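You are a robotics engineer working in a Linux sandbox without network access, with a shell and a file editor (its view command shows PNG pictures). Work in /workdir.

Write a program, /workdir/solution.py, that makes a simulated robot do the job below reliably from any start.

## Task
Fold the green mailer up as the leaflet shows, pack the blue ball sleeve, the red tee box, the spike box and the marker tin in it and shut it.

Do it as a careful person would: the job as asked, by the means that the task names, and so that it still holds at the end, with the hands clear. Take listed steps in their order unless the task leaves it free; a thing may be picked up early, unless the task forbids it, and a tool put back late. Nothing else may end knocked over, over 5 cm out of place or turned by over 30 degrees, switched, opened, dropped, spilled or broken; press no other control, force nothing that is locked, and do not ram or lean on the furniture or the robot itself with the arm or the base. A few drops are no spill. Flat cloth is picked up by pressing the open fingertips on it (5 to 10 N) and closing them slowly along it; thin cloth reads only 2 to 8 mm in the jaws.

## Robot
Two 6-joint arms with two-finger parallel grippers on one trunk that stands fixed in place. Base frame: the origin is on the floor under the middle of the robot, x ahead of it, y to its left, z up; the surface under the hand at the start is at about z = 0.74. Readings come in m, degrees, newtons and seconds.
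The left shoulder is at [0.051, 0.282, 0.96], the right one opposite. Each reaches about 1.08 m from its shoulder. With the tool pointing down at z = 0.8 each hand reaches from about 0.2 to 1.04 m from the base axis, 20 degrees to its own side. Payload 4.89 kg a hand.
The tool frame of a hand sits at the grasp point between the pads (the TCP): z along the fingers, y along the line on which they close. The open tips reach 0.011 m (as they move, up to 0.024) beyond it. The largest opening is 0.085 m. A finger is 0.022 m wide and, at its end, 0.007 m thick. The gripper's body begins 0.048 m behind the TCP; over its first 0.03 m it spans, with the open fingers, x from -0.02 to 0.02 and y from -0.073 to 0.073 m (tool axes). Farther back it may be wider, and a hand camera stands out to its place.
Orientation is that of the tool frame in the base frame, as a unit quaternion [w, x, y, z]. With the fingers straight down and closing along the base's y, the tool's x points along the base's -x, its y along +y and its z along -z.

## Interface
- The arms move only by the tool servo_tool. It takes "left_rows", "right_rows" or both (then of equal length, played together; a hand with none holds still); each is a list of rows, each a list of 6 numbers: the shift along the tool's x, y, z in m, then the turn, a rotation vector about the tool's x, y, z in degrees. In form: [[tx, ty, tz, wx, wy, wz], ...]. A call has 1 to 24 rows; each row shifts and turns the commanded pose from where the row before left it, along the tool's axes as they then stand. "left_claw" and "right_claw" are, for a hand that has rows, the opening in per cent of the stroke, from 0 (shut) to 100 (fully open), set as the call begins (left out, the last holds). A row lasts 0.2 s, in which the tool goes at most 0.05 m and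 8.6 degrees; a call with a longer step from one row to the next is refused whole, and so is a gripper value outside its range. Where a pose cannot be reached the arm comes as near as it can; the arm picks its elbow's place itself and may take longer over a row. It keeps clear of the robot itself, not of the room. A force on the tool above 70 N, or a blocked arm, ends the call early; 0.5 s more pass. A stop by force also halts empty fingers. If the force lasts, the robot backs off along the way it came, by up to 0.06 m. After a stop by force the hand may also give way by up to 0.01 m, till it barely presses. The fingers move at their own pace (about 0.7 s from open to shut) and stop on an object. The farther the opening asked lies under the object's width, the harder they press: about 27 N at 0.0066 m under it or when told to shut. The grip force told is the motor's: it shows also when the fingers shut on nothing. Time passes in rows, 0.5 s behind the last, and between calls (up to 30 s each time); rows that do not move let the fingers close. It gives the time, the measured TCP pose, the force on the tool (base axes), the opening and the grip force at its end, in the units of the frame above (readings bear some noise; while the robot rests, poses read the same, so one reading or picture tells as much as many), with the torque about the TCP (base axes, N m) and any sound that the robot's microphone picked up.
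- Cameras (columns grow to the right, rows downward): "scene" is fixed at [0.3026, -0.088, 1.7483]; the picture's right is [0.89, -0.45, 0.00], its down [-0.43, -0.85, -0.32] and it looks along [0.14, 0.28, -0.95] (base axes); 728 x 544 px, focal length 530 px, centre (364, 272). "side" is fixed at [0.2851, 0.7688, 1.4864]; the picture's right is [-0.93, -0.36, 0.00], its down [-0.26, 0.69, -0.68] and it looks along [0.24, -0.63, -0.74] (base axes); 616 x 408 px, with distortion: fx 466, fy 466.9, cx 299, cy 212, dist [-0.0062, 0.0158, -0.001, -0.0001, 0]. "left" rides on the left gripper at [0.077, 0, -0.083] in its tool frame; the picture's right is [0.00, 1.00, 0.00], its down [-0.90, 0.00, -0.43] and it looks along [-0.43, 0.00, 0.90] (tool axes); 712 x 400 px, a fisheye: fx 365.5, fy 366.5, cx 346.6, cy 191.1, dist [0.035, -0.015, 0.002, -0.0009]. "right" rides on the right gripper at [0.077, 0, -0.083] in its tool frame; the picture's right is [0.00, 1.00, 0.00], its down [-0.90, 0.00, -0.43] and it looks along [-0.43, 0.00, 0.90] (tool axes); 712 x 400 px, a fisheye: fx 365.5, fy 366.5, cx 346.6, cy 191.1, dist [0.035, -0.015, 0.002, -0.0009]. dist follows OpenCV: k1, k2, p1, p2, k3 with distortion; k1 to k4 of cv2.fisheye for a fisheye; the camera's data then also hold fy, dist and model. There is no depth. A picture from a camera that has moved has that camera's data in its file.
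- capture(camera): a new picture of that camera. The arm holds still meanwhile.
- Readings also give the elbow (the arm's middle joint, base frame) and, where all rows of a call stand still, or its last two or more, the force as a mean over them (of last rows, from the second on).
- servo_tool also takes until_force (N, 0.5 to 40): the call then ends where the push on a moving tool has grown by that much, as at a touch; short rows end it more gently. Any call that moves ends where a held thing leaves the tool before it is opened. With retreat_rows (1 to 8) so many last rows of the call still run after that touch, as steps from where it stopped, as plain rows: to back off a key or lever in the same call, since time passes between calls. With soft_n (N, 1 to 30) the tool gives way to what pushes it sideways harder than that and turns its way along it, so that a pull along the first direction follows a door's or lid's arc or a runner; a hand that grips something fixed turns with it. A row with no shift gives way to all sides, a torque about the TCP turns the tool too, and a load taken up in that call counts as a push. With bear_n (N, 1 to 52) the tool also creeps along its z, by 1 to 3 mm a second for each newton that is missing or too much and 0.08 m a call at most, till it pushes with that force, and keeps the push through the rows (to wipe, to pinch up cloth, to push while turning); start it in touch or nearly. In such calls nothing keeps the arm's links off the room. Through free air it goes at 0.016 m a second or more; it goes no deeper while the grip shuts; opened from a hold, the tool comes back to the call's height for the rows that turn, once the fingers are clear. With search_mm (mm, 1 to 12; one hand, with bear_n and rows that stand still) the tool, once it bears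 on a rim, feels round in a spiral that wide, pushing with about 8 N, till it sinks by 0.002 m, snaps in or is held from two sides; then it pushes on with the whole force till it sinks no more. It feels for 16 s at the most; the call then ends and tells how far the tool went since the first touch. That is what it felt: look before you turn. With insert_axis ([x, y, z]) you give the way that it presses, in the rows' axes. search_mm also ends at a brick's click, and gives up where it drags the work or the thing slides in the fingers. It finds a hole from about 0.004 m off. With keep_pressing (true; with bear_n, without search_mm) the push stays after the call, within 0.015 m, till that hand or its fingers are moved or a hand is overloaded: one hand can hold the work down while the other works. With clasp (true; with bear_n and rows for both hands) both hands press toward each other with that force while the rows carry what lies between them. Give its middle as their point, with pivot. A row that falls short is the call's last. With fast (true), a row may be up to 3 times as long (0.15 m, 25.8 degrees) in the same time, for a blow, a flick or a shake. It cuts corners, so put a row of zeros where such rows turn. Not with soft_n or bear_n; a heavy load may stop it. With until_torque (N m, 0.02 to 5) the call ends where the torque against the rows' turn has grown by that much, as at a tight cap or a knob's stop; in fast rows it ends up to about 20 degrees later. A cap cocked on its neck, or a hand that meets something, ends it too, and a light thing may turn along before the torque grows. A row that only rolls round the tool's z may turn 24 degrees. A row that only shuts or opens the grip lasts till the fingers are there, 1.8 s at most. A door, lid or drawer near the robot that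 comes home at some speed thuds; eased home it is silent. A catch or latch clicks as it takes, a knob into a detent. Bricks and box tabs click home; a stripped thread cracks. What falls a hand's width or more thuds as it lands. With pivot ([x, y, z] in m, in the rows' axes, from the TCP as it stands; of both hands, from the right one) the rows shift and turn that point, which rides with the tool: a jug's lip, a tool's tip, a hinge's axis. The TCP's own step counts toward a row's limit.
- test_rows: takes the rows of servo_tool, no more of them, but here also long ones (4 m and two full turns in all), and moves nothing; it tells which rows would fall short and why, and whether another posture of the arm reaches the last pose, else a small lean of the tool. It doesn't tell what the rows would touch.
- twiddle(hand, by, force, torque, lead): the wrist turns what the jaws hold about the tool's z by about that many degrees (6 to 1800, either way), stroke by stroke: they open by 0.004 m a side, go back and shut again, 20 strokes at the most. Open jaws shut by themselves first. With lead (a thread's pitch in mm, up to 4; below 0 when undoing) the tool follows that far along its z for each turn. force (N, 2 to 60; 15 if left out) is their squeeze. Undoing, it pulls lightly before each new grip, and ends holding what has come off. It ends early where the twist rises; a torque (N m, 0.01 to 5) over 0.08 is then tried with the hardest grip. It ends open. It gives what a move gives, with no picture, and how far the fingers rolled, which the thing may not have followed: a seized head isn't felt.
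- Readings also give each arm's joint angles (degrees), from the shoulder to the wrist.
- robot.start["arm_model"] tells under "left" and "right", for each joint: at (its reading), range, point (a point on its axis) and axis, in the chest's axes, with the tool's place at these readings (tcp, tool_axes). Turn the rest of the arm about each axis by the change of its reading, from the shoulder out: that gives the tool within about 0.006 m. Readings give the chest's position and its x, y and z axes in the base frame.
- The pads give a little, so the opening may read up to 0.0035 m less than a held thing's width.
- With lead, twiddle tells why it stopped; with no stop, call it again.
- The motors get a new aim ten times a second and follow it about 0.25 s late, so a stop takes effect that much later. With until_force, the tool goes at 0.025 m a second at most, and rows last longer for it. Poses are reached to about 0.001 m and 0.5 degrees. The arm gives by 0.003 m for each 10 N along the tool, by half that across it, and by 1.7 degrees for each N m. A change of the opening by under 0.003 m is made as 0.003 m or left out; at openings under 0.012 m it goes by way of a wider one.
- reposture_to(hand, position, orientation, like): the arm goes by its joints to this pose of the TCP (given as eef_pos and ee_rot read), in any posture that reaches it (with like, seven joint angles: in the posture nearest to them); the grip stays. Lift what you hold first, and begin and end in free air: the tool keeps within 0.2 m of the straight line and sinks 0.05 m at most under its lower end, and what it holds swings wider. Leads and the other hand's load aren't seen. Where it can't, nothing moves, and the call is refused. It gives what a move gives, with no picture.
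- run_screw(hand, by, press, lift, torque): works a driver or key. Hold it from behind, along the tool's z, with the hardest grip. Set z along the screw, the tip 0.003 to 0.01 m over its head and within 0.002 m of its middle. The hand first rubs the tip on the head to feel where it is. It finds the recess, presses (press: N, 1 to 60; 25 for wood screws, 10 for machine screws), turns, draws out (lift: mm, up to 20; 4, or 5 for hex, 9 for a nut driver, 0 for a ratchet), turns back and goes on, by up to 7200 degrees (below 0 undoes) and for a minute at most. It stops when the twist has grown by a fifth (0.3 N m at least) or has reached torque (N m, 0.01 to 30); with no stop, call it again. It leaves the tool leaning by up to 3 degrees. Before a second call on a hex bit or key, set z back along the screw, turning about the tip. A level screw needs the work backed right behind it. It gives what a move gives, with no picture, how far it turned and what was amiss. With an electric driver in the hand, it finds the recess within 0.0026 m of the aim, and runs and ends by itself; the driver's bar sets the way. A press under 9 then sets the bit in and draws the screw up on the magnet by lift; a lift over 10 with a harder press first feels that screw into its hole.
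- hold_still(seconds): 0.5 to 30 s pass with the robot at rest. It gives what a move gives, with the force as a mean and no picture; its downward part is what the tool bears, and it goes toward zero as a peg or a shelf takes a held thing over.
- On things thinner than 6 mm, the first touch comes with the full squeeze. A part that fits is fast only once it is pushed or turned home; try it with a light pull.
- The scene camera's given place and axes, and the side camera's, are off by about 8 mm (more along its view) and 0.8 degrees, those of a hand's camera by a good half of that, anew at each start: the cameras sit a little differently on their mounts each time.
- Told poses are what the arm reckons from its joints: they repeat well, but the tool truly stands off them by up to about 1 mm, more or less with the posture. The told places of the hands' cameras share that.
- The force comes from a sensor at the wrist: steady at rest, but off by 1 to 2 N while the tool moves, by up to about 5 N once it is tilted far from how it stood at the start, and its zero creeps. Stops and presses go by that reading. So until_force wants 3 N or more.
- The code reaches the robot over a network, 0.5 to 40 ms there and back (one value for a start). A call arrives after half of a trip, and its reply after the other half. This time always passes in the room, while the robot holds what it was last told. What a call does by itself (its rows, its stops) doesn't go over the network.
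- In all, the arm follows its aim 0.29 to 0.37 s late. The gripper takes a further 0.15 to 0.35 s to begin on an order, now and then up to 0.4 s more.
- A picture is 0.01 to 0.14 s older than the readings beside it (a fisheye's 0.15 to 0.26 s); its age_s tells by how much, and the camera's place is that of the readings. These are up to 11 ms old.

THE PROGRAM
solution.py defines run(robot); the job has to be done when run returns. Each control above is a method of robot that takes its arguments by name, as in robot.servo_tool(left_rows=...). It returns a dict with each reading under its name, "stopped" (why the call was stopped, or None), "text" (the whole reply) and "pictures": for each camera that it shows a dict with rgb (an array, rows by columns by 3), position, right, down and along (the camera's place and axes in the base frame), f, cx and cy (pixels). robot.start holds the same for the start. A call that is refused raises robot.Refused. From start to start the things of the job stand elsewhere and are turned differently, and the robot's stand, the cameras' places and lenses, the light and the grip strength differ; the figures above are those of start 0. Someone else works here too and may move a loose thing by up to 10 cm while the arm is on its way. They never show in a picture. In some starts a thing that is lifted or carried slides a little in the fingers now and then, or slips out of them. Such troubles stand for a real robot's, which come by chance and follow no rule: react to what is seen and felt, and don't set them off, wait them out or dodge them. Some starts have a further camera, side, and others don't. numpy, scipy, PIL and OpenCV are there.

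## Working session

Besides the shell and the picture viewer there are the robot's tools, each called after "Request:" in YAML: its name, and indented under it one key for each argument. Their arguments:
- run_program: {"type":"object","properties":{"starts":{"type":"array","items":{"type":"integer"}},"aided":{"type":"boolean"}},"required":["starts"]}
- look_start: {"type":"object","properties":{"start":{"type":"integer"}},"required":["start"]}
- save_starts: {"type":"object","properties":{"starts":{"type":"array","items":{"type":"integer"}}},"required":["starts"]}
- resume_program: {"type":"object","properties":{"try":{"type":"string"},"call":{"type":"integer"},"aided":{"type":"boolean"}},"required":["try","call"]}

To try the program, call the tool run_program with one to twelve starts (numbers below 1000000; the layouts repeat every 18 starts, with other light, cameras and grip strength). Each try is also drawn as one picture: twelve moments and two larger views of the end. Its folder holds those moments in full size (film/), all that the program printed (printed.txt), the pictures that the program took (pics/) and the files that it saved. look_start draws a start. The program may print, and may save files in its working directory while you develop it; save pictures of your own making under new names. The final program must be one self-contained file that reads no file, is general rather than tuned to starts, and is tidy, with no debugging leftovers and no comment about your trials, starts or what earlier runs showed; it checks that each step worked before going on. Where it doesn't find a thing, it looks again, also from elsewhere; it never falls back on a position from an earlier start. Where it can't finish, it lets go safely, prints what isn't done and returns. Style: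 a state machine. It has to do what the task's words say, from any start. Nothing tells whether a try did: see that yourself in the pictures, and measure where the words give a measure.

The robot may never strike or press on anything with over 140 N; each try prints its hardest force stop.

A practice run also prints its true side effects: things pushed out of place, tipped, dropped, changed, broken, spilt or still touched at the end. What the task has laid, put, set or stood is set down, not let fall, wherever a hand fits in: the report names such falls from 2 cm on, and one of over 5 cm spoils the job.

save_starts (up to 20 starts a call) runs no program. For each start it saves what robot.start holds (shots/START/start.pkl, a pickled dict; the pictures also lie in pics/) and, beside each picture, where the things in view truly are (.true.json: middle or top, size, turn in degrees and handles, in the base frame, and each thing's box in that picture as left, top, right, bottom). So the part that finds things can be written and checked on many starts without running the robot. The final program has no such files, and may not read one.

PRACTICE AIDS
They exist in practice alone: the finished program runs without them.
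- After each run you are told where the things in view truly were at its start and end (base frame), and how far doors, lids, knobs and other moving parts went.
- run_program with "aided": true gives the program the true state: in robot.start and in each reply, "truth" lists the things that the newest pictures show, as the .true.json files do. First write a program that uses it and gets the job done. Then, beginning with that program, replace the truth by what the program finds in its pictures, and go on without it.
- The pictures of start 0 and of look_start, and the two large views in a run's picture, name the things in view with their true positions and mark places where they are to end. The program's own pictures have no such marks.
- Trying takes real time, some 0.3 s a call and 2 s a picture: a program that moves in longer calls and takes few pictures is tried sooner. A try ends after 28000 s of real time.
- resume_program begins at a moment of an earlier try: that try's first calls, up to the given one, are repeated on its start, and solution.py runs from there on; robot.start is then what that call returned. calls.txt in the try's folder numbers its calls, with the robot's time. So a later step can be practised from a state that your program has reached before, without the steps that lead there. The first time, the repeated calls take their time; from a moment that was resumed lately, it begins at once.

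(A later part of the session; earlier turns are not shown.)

```bash
cd /workdir; cat src/p5*.py src/p6*.py
```

```text
# ------------------------------------------------------------------ moving the hands

FULL_OPENING = 85.0


def mirrored(side, tool):
    return tool if side == RIGHT else np.diag([-1.0, 1, 1, 1]) @ tool @ np.diag([1.0, -1, 1, 1])


def in_steps(starts, paths, step):
    """Both hands' paths cut into rows of at most `step` mm and 8 degrees: a list of {side: pose}."""
    rows, last = [], {side: starts[side] for side in paths}
    for index in range(max(map(len, paths.values()))):
        goal = {side: path[min(index, len(path) - 1)] for side, path in paths.items()}
        count = int(max(max(np.linalg.norm(goal[side][:3, 3] - last[side][:3, 3]) / step,
                            np.degrees(np.linalg.norm(turn_between(last[side], goal[side]))) / 8)
                        for side in paths) - 1e-6) + 1
        rows += [{side: blend(last[side], goal[side], k / count) for side in paths} for k in range(1, count + 1)]
        last = goal
    return rows


class Hands:
    """Moves the hands along paths that are given in a frame on the table, each for its own side."""

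    def __init__(self, robot):
        self.robot, self.reading = robot, robot.start
        self.frame = np.eye(4)
        self.aims = self.tools()
        self.holds = {LEFT: None, RIGHT: None}

    def tools(self):
        return {side: pose(Rotation.from_quat(np.roll(self.reading[f"{hand}_ee_rot"], -1)).as_matrix(),
                           1000 * np.array(self.reading[f"{hand}_eef_pos"])) for side, hand in HAND.items()}

    def opening(self, side):
        return 1000 * self.reading[f"{HAND[side]}_gripper_width"]

    def force(self, side):
        return self.reading[f"{HAND[side]}_contact_force"] @ self.frame[:3, :3] * (side, 1, 1)

    def aim(self, side):
        return mirrored(side, inverse(self.frame) @ self.aims[side])

    def tip(self, side):
        tool = mirrored(side, inverse(self.frame) @ self.tools()[side])
        return apply(tool, (0, 0, tip_reach(self.opening(side))))

    def require(self, condition, trouble):
        if not condition:
            raise Failed(trouble)

    def wait(self, seconds):
        self.reading = self.robot.hold_still(seconds=float(max(seconds, 0.5)))

    def play(self, rows, openings, options):
        """One call of the robot; gives the row in which it stopped short, if it did."""
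        arguments = {f"{HAND[side]}_claw": 100 * opening / FULL_OPENING for side, opening in openings.items()}
        for side in rows[0]:
            poses = [self.aims[side]] + [row[side] for row in rows]
            arguments[f"{HAND[side]}_rows"] = [
                [*map(float, (inverse(a) @ b)[:3, 3] / 1000), *map(float, np.degrees(turn_between(a, b)))]
                for a, b in zip(poses, poses[1:])]
        self.reading = self.robot.servo_tool(**arguments, **options)
        if "out of reach" in self.reading["text"]:
            self.aims = {**self.aims, **{side: self.tools()[side] for side in rows[0]}}
            raise OutOfReach("a pose is out of reach")
        if not self.reading["stopped"]:
            self.aims = {**self.aims, **rows[-1]}
            return None
        self.aims = self.tools()
        row = re.search(r"row (\d+)", self.reading["stopped"])
        return int(row.group(1)) if row else 1

    def follow(self, paths, openings, step=49, rest=0, **options):
        """Follow paths in the base frame; tells whether a touch ended them."""
        rows = in_steps(self.aims, paths, step)
        rows += rows[-1:] * rest
        for _ in range(20):
            idle = {side: [aim] for side, aim in self.aims.items() if side not in paths and self.holds[side]}
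            stop = self.play(rows[:24], openings, options)
            if stop is None:
                rows, openings = rows[24:], {}
                if not rows:
                    return False
                continue
            reason = self.reading["stopped"]
            if "as much as was asked" in reason:
                return True
            # Card that springs off an open finger counts as a held thing leaving the tool.
            self.require("held thing" in reason, reason)
            self.require(not any(self.holds[side] == "grip" for side in paths), "the grip slipped")
            if idle:
                self.follow(idle, {})
            rows = in_steps(self.aims, {side: [row[side] for row in rows[stop - 1:]] for side in paths}, step)
        raise Failed("a move keeps stopping")

    def move(self, paths, openings=None, **options):
        return self.follow({side: [self.frame @ mirrored(side, tool) for tool in path] for side, path in paths.items()},
                           openings or {}, **options)

    def go(self, side, path, opening=None, **options):
        return self.move({side: path}, None if opening is None else {side: opening}, **options)

    def raised(self, side, height):
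        """The hand's pose, moved straight up till its fingertips are at least that high."""
        return shifted(self.aim(side), dz=max(0, height - self.tip(side)[2]))

    def grip(self, side, tool, width, opening=0.0):
        """Go to the pose while the fingers close on something that should be `width` thick."""
        self.go(side, [tool], opening, rest=4)
        self.require(abs(self.opening(side) - width) < 1.4 + 0.08 * width,
                     f"the fingers closed to {self.opening(side):.1f} mm in place of {width:.0f}")
        self.holds[side] = "grip"

    def release(self, side, opening):
        self.holds[side] = None
        self.go(side, [self.aim(side)], opening, rest=3)

    def press(self, side, point, rotation, opening, force):
        """Come down on the point till the fingertips press with that force."""
        touch = shifted(tip_at(point, rotation, opening), dz=tip_support(rotation, (0, 0, 1), opening))
        self.go(side, [shifted(touch, dz=25), shifted(touch, dz=4)], opening)
        idle, depth = self.force(side)[2], force / 3
        for _ in range(4):
            self.go(side, [shifted(touch, dz=-depth)], step=4, rest=1)
            missing = force - (self.force(side)[2] - idle)
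            if missing < 2.5:
                break
            depth += min(missing / 2.8, 4)
        self.require(-20 < missing < 5, "the fingers met no firm surface where they expected one")


# ------------------------------------------------------------------ poses on the mailer

DOWN = attitude(0)
SKIM = 1.2  # the height of a fingertip that clears the table and still meets the edge of flat card
WATCH = tip_at((205, -15, 180), attitude(0, 26, 0), FULL_OPENING)

# Where a hand holds the mailer down: (u, v), attitude, opening, force.
SPOTS = {"back wall": ((20, 94), attitude(0, 22, 40), 0, 22),
         "floor": ((30, 18), attitude(0, 32, 15), 0, 17),
         "flap": ((195, 0), attitude(0, 10, 0), FULL_OPENING, 23),
         "inside": ((40, -1), attitude(-45, 12, -45), 0, 20)}

# The hand's lean, the way it leans and its camera's side, by the angle of the flap that it pushes.
EAR_HAND = {"back": [(-38, 40, 15, 0), (-15, 40, 0, 0), (10, 36, -10, -15), (35, 30, -30, -35),
                     (60, 24, -50, -60), (90, 20, -60, -80), (160, 20, -65, -90)],
            "front": [(-38, 10, 0, -45), (90, 12, 0, -60), (160, 20, 25, -90)]}
WING_HAND = [(-12, 35, 55, 0), (20, 32, 40, -5), (45, 28, 25, -15), (70, 25, 5, -30),
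             (95, 25, -15, -40), (120, 30, -30, -45), (140, 40, -35, -45), (165, 50, -40, -45)]

# prize: (how deep it is gripped, the camera's side, where it is set down: u, v, z).
# The sleeve is set down in the middle, where the gripper clears the walls, and pushed back from there.
PLACES = {SLEEVE.name: (15, 0, (0, 0, CARD)), SPIKES.name: (14, -90, (-14, -19, CARD)),
          TIN.name: (12, -90, (26, -21, CARD)), TEES.name: (7, 0, (-34, -18, CARD + SPIKES.height))}


def grip_width(prize):
    return prize.length if PLACES[prize.name][1] else prize.width


def edge_pose(hinge, azimuth, point, lean=0.0):
    """Shut fingers outside a flap, with their inner bottom edge at (outward, up) from its hinge."""
    place = hinge + point[0] * heading(azimuth)
    return tip_at((*place, point[1]), attitude(azimuth, lean, azimuth), at=(-TIP_X, 0))


def flap_pose(folds, name, point, gap, lean, toward, camera):
    """Shut fingers whose tip stands `gap` off a flap's outer face, at that point of the flat blank."""
    frame, rotation = panel_frames(folds)[name], attitude(camera, lean, toward)
    return tip_at(apply(frame, (*point, -CARD / 2 - gap - tip_support(rotation, frame[:3, 2]))), rotation)


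def in_notch(corner, gap, height):
    """Shut fingers in the notch between a flat side wall and the ear behind (1) or before (-1) it."""
    return tip_at((149 + TIP_X + gap, corner * (57.5 + TIP_Y + gap), height), DOWN)


def rolled(angle):
    """A turn of the tool about its closing line that leans the wrist toward the camera's side."""
    return pose(turn((0, 1, 0), -angle))


def end_grip(u, azimuth, lengths, angles, depth=6.0):
    """Fingers astride the last panel of a chain that starts at the back crease."""
    (out, up), slope = along_chain(lengths, angles, sum(lengths) - depth)
    return pose(attitude(0, 90 - slope, azimuth), (u, HALF_DEPTH + out * np.sign(azimuth), up))


def tuck_grip(u, back, lid, tuck, depth=5.0):
    return end_grip(u, 90, (BACK, LID, TUCK), (back, lid, tuck), depth)


def on_inner_wall(outer, rim, inner, along, gap=0.0):
    """(u, z) of a point that stands `gap` off the inner side wall's outer face."""
    point, _ = along_chain((OUTER, RIM, INNER), (outer, rim, inner), OUTER + RIM + along, CARD / 2 + gap)
    return point + (HALF_WIDTH, 0)


def astride(inner_tip, lean, opening):
    """Open fingers across a side wall, with the inner one's pad at (u, z)."""
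    u, z = inner_tip + opening / 2 * heading(-lean)
    return tip_at((u, 0, z), attitude(-90, lean, 0), opening)


# ------------------------------------------------------------------ the folding and packing

class Folder(Hands):
    """The steps of the job. Creases spring back, so each flap is bent well past its place and kept there."""

    far_hand = LEFT

    def fold(self, name):
        return self.mailer.folds.get(name, 0.0)

    def look(self, expected=None):
        raise NotImplementedError

    def leave(self, paths):
        """Leave by these paths for the places beside the mailer from which the hands' cameras see it."""
        self.holds.update(dict.fromkeys(paths))
        self.move(paths)
        self.move({side: [WATCH] for side in paths}, dict.fromkeys(paths, FULL_OPENING))

    def carry(self, goal):
        """Move both hands, and the mailer that they hold, to the goal's place."""
        shifts = [blend(self.frame, goal.frame, k / 4) @ inverse(self.frame) for k in range(1, 5)]
        self.mailer, self.frame = goal, goal.frame
        self.follow({side: [shift @ aim for shift in shifts] for side, aim in self.aims.items()}, {}, step=15)

    def hover(self, spot, height):
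        place, rotation, opening, _ = SPOTS[spot]
        return tip_at((*place, height), rotation, opening)

    def hold(self, side, spot, by=()):
        """Hold the mailer down at that spot, unless the hand does so already."""
        if self.holds[side] != spot:
            place, rotation, opening, force = SPOTS[spot]
            self.holds[side] = None
            self.go(side, [self.raised(side, 60), *by, self.hover(spot, 100)], opening)
            self.press(side, (*place, CARD), rotation, opening, force)
            self.holds[side] = spot

    def nick(self, side, hinge, azimuth, length):
        """Lift a flap that lies flat by its cut edge, till its crease takes a set.

        The open fingers press against the edge and raise it a little. One keeps it there while the
        other steps down and takes over, so that the edge cannot slip off under the tips.
        """
        opening = 58
        spacing, little = opening / 2 + TIP_Y, np.degrees(12 / length)

        def at(out, up, yaw=0, roll=0):
            rotation = turn((0, 0, 1), yaw) @ turn((*heading(azimuth), 0), roll) @ attitude(azimuth, -2, azimuth)
            place = hinge + (out + spacing * abs(heading(yaw)[1])) * heading(azimuth)
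            return tip_at((*place, up + spacing * heading(roll)[1]), rotation, opening, at=(-TIP_X, 0))

        def pushing():
            return (self.force(side) - idle)[:2] @ heading(azimuth)

        def lifted(angle, yaw=2.2, roll=-5.5):
            radius = length - 2.4 - 1.2 * min(angle / little, 1)
            return at(*((reach + 2.4 - length, SKIM) + radius * heading(angle)), yaw, roll)

        self.go(side, [at(length + 10, 30), at(length + 10, 4)], opening)
        idle, reach = self.force(side), length - 0.5
        self.go(side, [at(length + 7, SKIM), at(reach, SKIM)], step=3)
        for _ in range(5):
            if pushing() > 7:
                break
            reach -= min(2.5, (9 - pushing()) / 3.5)
            self.go(side, [at(reach, SKIM)])
        self.require(pushing() > 5, "the fingers find no edge")
        self.go(side, sweep(lifted, [(0, 0, 0), (little, 0, 0)], 3))
        self.go(side, sweep(lifted, [(little, 0, 0), (little, -2.2, 0), (little, -2.2, -5.5)], 3))
        self.go(side, sweep(lifted, [(little, -2.2, -5.5), (little, 0, -5.5), (little, 2.2, -5.5)], 3)
                + sweep(lifted, [little, 25], 6))
        self.require(pushing() > 2, "the edge slips off the fingers")
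        out, up = (length + 17) * heading(53)
        self.go(side, sweep(lifted, [25, 58], 10) + [at(out, up), at(length + 14, up)])

    def scoop(self, side, u, azimuth, length, keys, roll=0.0):
        """Raise the edge of panels that hang on the back crease with the far one of the open fingers."""
        opening, way = 64, np.sign(azimuth)

        def under(angle, lean, depth):
            (out, up), _ = along_chain([length], [angle], off=CARD / 2)
            return tip_at((u, HALF_DEPTH + way * out, up), attitude(0, lean, azimuth), opening,
                          at=(0, -way * opening / 2)) @ pose(position=(0, 0, depth)) @ rolled(roll)

        beside = shifted(under(*keys[0]), dv=10 * way)
        self.go(side, [shifted(beside, dz=80), beside, under(*keys[0])], opening)
        self.go(side, sweep(under, keys, 5))

    def cage(self, corner, goal):
        """Slide the flat blank between two fingers that stand in opposite notches of its outline."""
        def fingers(*stations):
            return {side: [in_notch(side * corner, gap, z) for gap, z in stations] for side in HAND}

        self.move(fingers((7, 80)), dict.fromkeys(HAND, 0))
        self.look()
        self.move(fingers((7, 80), (7, 6), (7, 3), (7, SKIM), (1.2, SKIM)))
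        self.carry(goal)
        self.move(fingers((7, SKIM), (7, 80)))
        self.look()

    def slide(self, side, goal):
        """Slide the mailer by its front wall."""
        wall = end_grip(25, -90, (2 * HALF_DEPTH, FRONT), (0, 90), 7)
        self.leave({each: [self.raised(each, 100)] for each in HAND})
< truncated lines 312-343 >
... raise_front(self):
        def by_edge(angle, drop):
            return edge_pose(hinge, -90, along_chain([FRONT], [angle], off=CARD / 2)[0] - (0, drop))

        def by_face(angle, along, lean):
            return edge_pose(hinge, -90, along_chain([FRONT], [angle], along, CARD / 2)[0], lean)

        hinge = (30, -HALF_DEPTH)
        self.hold(RIGHT, "floor")
        self.go(LEFT, [edge_pose(hinge, -90, (74, 100)), edge_pose(hinge, -90, (70, 14))]
                + sweep(by_edge, [(25, 16), (90, 14)], 5) + sweep(by_face, [(90, 51, 0), (156, 53, 0)], 7), 0)
        since = self.reading["t"]
        self.holds[RIGHT] = None
        self.go(RIGHT, [self.hover("floor", 90), self.hover("flap", 100)], FULL_OPENING)
        self.look({"front": 152, "left front ear": -50, "right front ear": -50})
        self.hold(RIGHT, "flap")
        self.wait(9 - (self.reading["t"] - since))
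        path = sweep(by_face, [(156, 53, 0), (80, 56, 5)], 6)
        self.go(LEFT, path)
        self.leave({LEFT: [shifted(path[-1], 0, -10, 80)]})
        self.look({"front": 90, "left front ear": -28, "right front ear": -28})

    def raise_back(self):
        """Swing the back wall over by the tuck flap, and press it down with the other hand."""
        def tuck(back, lid, flap, depth=5):
            return tuck_grip(10, back, lid, flap, depth) @ rolled(roll)

        def on_wall(angle, gap):
            (out, up), _ = along_chain([BACK], [angle], 52, CARD / 2 + gap)
            return tip_at((55, HALF_DEPTH + out, up), attitude(0, 15, 0), at=(-TIP_X, TIP_Y))

        side, roll = self.far_hand, 20 if self.far_hand == RIGHT else 0
        self.hold(-side, "flap")
        if self.holds[side]:
            self.leave({side: [self.raised(side, 100)]})
        start = np.clip(self.fold("back") - 7, 10, 70)
        self.scoop(side, 10, 90, BACK + LID + TUCK, [(start, 10, 14), ((start + 84) / 2, 10, 17), (84, 4, 29)], roll)
        self.grip(side, tuck(88, 1, 1), CARD)
        self.go(side, sweep(tuck, [(88, 1, 1), (105, 6, -16), (138, 6, -39)], 4))
        above = shifted(on_wall(135, 0), dz=70)
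        self.holds[-side] = None
        self.go(-side, [self.hover("flap", 120), above, on_wall(135, 8)], 0)
        self.move({-side: sweep(on_wall, [(135, 8), (156, 0)], 5), side: sweep(tuck, [(138, 6, -39), (149, -26, -33)], 5)})
        self.wait(9)
        self.move({-side: sweep(on_wall, [(156, 0), (135, 8)], 3) + [above],
                   side: sweep(tuck, [(149, -26, -33), (135, 3, -33)], 3)})
        self.hold(-side, "flap", [self.hover("flap", 120)])
        self.go(side, sweep(tuck, [(135, 3, -33), (92, 8, 12), (92, 0, -2)], 4))
        self.release(side, 50)
        self.leave({side: [tuck(92, 0, -2, -40), shifted(tuck(92, 0, -2, -40), 180)]})
        self.look({"back": 88, "lid": 0, "tuck": 0, "left back ear": -12, "right back ear": -12})

    def turn_flap(self, side, name, at, start, entry, leave):
        """Sweep a flap round its crease from outside, keep it overbent, and let it come back."""
        before = shifted(at(start, 10), *entry)
        self.go(side, [shifted(before, 20, 0, 60), before, at(start, 10)], 0)
        self.go(side, sweep(at, [(start, 0), (159, 0)], 16))
        self.wait(8)
        path = sweep(at, [(159, 0), (88, 6)], 5)
        self.go(side, path + [shifted(path[-1], *leave)])
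        self.leave({side: [self.raised(side, 120)]})
        self.look({name: 91})

    def fold_ear(self, side, wall):
        def at(angle, gap):
            return flap_pose({wall: self.fold(wall), f"right {wall} ear": angle}, f"right {wall} ear",
                             (137.5, 84.5 if wall == "back" else -84.5), gap, *lookup(EAR_HAND[wall], angle))

        name = f"{HAND[side]} {wall} ear"
        if self.holds[side]:
            self.leave({side: [self.raised(side, 100)]})
        self.hold(-side, "flap")
        self.turn_flap(side, name, at, -34 if wall == "back" else -44, (30, 0, 25), (35, 0, 0))

    def square_walls(self):
        """Push the front and back walls upright again after the ears have eased them outward."""
        def at(*points):
            return [tip_at(point, DOWN) for point in points]

        def behind(u, angle):
            out, up = 212 * heading(angle)
            return tip_at((u, HALF_DEPTH + TIP_Y + out, up), attitude(0, 20, 0))

        start = self.fold("back") + 0.7 * self.fold("lid") - 12
        self.hold(LEFT, "flap")
        self.go(RIGHT, at((20, -102, 110), (20, -102, 52)), 0)
        self.go(RIGHT, at((20, -62.5, 52)), step=8, rest=1)
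        self.go(RIGHT, at((20, -95, 52), (20, -100, 110)) + [behind(205, 115), behind(205, start), behind(60, start)])
        self.go(RIGHT, sweep(behind, [(60, start), (60, 98)], 10), rest=2)
        self.go(RIGHT, [behind(60, 85), behind(60, 70), behind(205, 70)])
        self.leave({RIGHT: [self.aim(RIGHT)], LEFT: [self.hover("flap", 100)]})
        self.look({"front": 90, "back": 88, "tuck": 5})

    def grip_wall(self):
        """Hold the box by its latched right wall."""
        if self.holds[RIGHT] != "grip":
            wall = tip_at((97.3, 0, 35), attitude(-90), 9)
            self.go(RIGHT, [shifted(wall, dz=70), wall], 32)
            self.grip(RIGHT, wall, 9.6)

    def hold_for_wall(self, side):
        if side == LEFT:
            self.grip_wall()
        else:
            above = self.hover("inside", 110)
            self.hold(LEFT, "inside", [shifted(above, 160, -45), shifted(above, 0, -35)])

    def lift_wall(self, side):
        hinge = (HALF_WIDTH + OUTER + RIM, 0)
        self.hold_for_wall(side)
        self.go(side, [edge_pose(hinge, 0, (INNER + 10, 110))])
        self.look()
        self.nick(side, hinge, 0, INNER)
        self.go(side, [edge_pose(hinge, 0, (INNER + 14, 110))], 0)
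        self.look({f"{HAND[side]} inner": 18})

    def crease_wall(self, side):
        """Bend the three creases of a side wall one by one."""
        def pushing(outer, rim, inner, along, gap, drop, lean):
            u, z = on_inner_wall(outer, rim, inner, along, gap)
            return edge_pose((0, -8), 0, (u, max(z - drop, 2.5)), lean)

        hand = HAND[side]
        self.hold_for_wall(side)
        self.go(side, [edge_pose((0, -8), 0, (254, 110)), edge_pose((0, -8), 0, (254, 30))], 0)
        self.go(side, [edge_pose((0, -8), 0, (250, 8))]
                + sweep(pushing, [(outer, 8, inner, INNER, -1, drop, 0) for outer, inner, drop in
                                  ((0, 12, 16), (0, 27, 20), (5, 44, 20), (15, 54, 20), (28, 54, 20))], 3))
        keys = [(28, 8, 54, 45.5, -1, 0, 0), (60, 8, 56, 45.5, 0, 0, 0), (92, 8, 56, 45.5, 0, 0, 0)]
        self.go(side, sweep(pushing, keys, 4), rest=10)
        self.go(side, sweep(pushing, [keys[-1], (60, 8, 36, 45.5, 0, 0, 0), (40, 8, 25, 45.5, 10, 0, 0)], 3))

        keys = [(46, 0, 30, 11, 0, 0, 25), (90, 4, 38, 11, 0, 0, 5), (91, 30, 45, 11, 0, 0, -8),
                (91, 60, 45, 11, 0, 0, -15), (91, 80, 45, 11, 0, 0, -18)]
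        self.go(side, [pushing(46, 0, 30, 11, 22, 0, 25), pushing(*keys[0])] + sweep(pushing, keys, 3))
        for _ in range(4):
            height = self.tip(side)[2]
            if height > 69.9:
                self.go(side, [shifted(self.aim(side), dz=-min(3, 1.3 * (height - 69.3)))])
        self.wait(2)
        self.go(side, sweep(pushing, [(91, 90, 45, 11, 0, 0, -18), (88, 55, 35, 11, 2, 0, -5),
                                      (60, 45, 30, 11, 8, 0, 0), (45, 40, 30, 11, 25, 0, 0)], 2))
        self.go(side, [shifted(self.raised(side, 130), 20)])
        self.look({f"{hand} outer": 48, f"{hand} rim": 47, f"{hand} inner": 35})

    def latch_wall(self, side):
        """Squeeze a creased side wall together over the ears, and press it till its tabs drop into the floor."""
        def folding(outer, rim, inner, lean, gap):
            return astride(on_inner_wall(outer, rim, inner, 40, gap), lean, opening)

        def closing(rim, inner, along, height):
            tip = on_inner_wall(90, rim, inner, along)
            out, up = (102.3, height) - tip
            return tip, max(0, np.degrees(np.arctan2(-up, out))), np.hypot(out, up)

        hand = HAND[side]
        self.hold_for_wall(side)
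        _, lean, opening = closing(53, 41, 40, 29)
        self.go(side, [self.raised(side, 130), folding(50, 48, 33, 50, 50), folding(50, 48, 33, 50, 12)], opening)
        self.go(side, sweep(folding, [(50, 48, 33, 50, 12), (50, 48, 33, 50, 0), (70, 50, 35, 46, 0),
                                      (90, 53, 41, lean, 0)], 3))
        for key in ((68, 47, 40, 29), (75, 55, 42, 28), (80, 64, 46, 25), (82, 73, 50, 22), (82, 82, 52, 20)):
            tip, lean, opening = closing(*key)
            self.go(side, [astride(tip, lean, opening)], opening)
        for inner, opening in ((85.2, 17), (89.2, 13), (92.2, 10), (94, 7)):
            self.go(side, [astride((inner, 19), 0, opening)], opening, rest=1)
        squeezed = self.opening(side)
        self.release(side, 16)
        self.go(side, [self.raised(side, 90)])
        self.require(squeezed < 11.5, f"the {hand} wall does not close")
        self.press(side, (97, 0, 70), attitude(-90), 0, 17)
        self.leave({each: [self.raised(each, 115)] for each in {side, LEFT}})
        self.look({f"{hand} outer": 90, f"{hand} rim": 81, f"{hand} inner": 99})

    def open_lid(self):
        """Bend the lid back out of the way, which also creases the tuck flap."""
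        def tuck(lid, flap, depth=5):
            return tuck_grip(30, 89, lid, flap, depth)

        self.grip_wall()
        seen = tuck_grip(30, self.fold("back"), self.fold("lid"), self.fold("tuck"))
        clear = seen @ pose(position=(0, 0, -65))
        self.go(LEFT, [shifted(clear, 170), clear, seen], 60)
        self.grip(LEFT, seen, CARD)
        self.go(LEFT, sweep(tuck, [(self.fold("lid"), self.fold("tuck")), (-51, 95)], 8))
        self.wait(6)
        self.go(LEFT, sweep(tuck, [(-51, 95), (-24, 52)], 4))
        self.release(LEFT, 40)
        self.release(RIGHT, 30)
        self.move({LEFT: [tuck(-24, 52, -50)], RIGHT: [shifted(self.aim(RIGHT), 0, -20, 0)]})
        self.leave({LEFT: [shifted(self.aim(LEFT), 170)], RIGHT: [self.raised(RIGHT, 110)]})
        self.look({"lid": -25, "tuck": 52})

    def pick(self, prize):
        raise NotImplementedError

    def put(self, prize):
        """Set the gripped prize down in the box, and push it aside where the next one needs room."""
        depth, camera, (u, v, floor) = PLACES[prize.name]
        width = grip_width(prize)
        height = floor + prize.height - depth

        def at(u, v, z):
            return tip_at((u, v, z), attitude(camera), width)

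        self.go(RIGHT, [at(200, -70, 118), at(u, -30, 118), at(u, min(v, -4), 78 + prize.height - depth)], step=40)
        touched = self.go(RIGHT, [at(u, v, 62 + prize.height - depth), at(u, v, height - 6)], step=10, until_force=4)
        self.require(touched and self.tip(RIGHT)[2] < height + 12, f"the {prize.name} does not go down into the box")
        self.release(RIGHT, width + 6)
        self.go(RIGHT, [self.raised(RIGHT, 70), at(u, -22, 110)])

    def nudge(self, start, end, height):
        """Push something along the box's floor with the shut fingers."""
        rotation = attitude(-90, 3, -90)
        self.go(RIGHT, [tip_at((*start, 100), rotation), tip_at((*start, 75), rotation)], 0)
        blocked = self.go(RIGHT, [tip_at((*start, height), rotation)], step=10, until_force=6)
        self.require(not blocked, "there is no room for the fingers beside a prize")
        self.go(RIGHT, [tip_at((*end, height), rotation)], step=8, rest=1)
        back = np.add(end, start) / 2
        self.go(RIGHT, [tip_at((*back, height), rotation), tip_at((*back, 110), rotation)])

    def pack(self, prize):
        self.pick(prize)
        self.put(prize)

    def fold_wing(self, side):
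        def at(angle, gap):
            return flap_pose({"back": 89, "lid": -24, "right wing": angle}, "right wing", (132, 191), gap,
                             *lookup(WING_HAND, angle))

        name = f"{HAND[side]} wing"
        self.leave({RIGHT: [self.raised(RIGHT, 110)]})
        grip = tuck_grip(10, 89, -24, 52, 10) @ rolled(25)
        clear = grip @ pose(position=(0, 0, -70))
        self.go(-side, [shifted(clear, 150), clear, grip], 60)
        self.grip(-side, grip, CARD)
        self.turn_flap(side, name, at, -8, (45, 0, 15), (55, 0, 10))
        self.release(-side, 40)
        self.leave({-side: [clear, shifted(clear, 150)]})
        self.look({"lid": -24, "tuck": 52})

    def shut_lid(self):
        """Bring the lid down with the tuck flap squeezed inward between the fingers, and ease it in."""
        opening = 38

        def from_behind(lid, tuck, gap):
            (out, up), slope = along_chain((BACK, LID, TUCK), (89, lid, tuck), BACK + LID + 36, CARD / 2 + gap)
            corner = TIP_Y * np.clip((190 - slope) / 20, 0, 1)
            return tip_at((0, HALF_DEPTH + out, up), DOWN, opening, at=(0, opening / 2 + corner))

        def over_crease(lid, tuck, lean):
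            """The pose astride the crease, and how far from it the rear finger rests on the lid."""
            crease, slope = along_chain((BACK, LID), (90, lid))
            span = opening * heading(lean) + CARD / 2 * (heading(slope + tuck - 90) - heading(slope - 90))
            on_tuck, on_lid = np.linalg.solve(-np.array([heading(slope + tuck), heading(slope)]).T, span)
            out, up = (crease + on_tuck * heading(slope + tuck) + CARD / 2 * heading(slope + tuck - 90)
                       + opening / 2 * heading(lean))
            return tip_at((0, HALF_DEPTH + out, up), attitude(0, lean, -90), opening), on_lid

        first = from_behind(-24, 52, 18)
        self.go(LEFT, [shifted(first, 190, -40, 40), shifted(first, dz=50), first], opening - 2)
        self.go(LEFT, sweep(from_behind, [(-24, 52, 18), (-24, 52, 0), (0, 95, 0)], 4))
        keys = [(15, 112, 0), (30, 120, 0), (45, 124, 8), (57, 124, 17), (67, 123, 24)]
        self.go(LEFT, [over_crease(*keys[0])[0]], step=10)
        for pair in zip(keys, keys[1:]):
            self.go(LEFT, sweep(lambda *key: over_crease(*key)[0], pair, 3))
        along = BACK + LID - over_crease(*keys[-1])[1]
        for lid, lean, wider in ((73, 22, 41), (79, 16, 48), (85, 10, 62), (92, 8, 66)):
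            (out, up), _ = along_chain((BACK, LID), (90, lid), along, CARD / 2)
            self.go(LEFT, [tip_at((0, HALF_DEPTH + out, up), attitude(0, lean, -90), wider, at=(0, -wider / 2))],
                    wider, step=3)
        self.wait(5)
        self.leave({LEFT: [self.raised(LEFT, 160)]})
        self.look({"lid": 88, "tuck": 92})

    def seat_lid(self):
        self.go(LEFT, [tip_at((0, -40, 110), DOWN), tip_at((0, -40, 80), DOWN)], 0)
        self.go(LEFT, [tip_at((0, -40, 64), DOWN)], step=3, rest=2)
        self.wait(5)
        self.leave({LEFT: [self.raised(LEFT, 130)]})
        self.look({"lid": 90, "tuck": 90})
```

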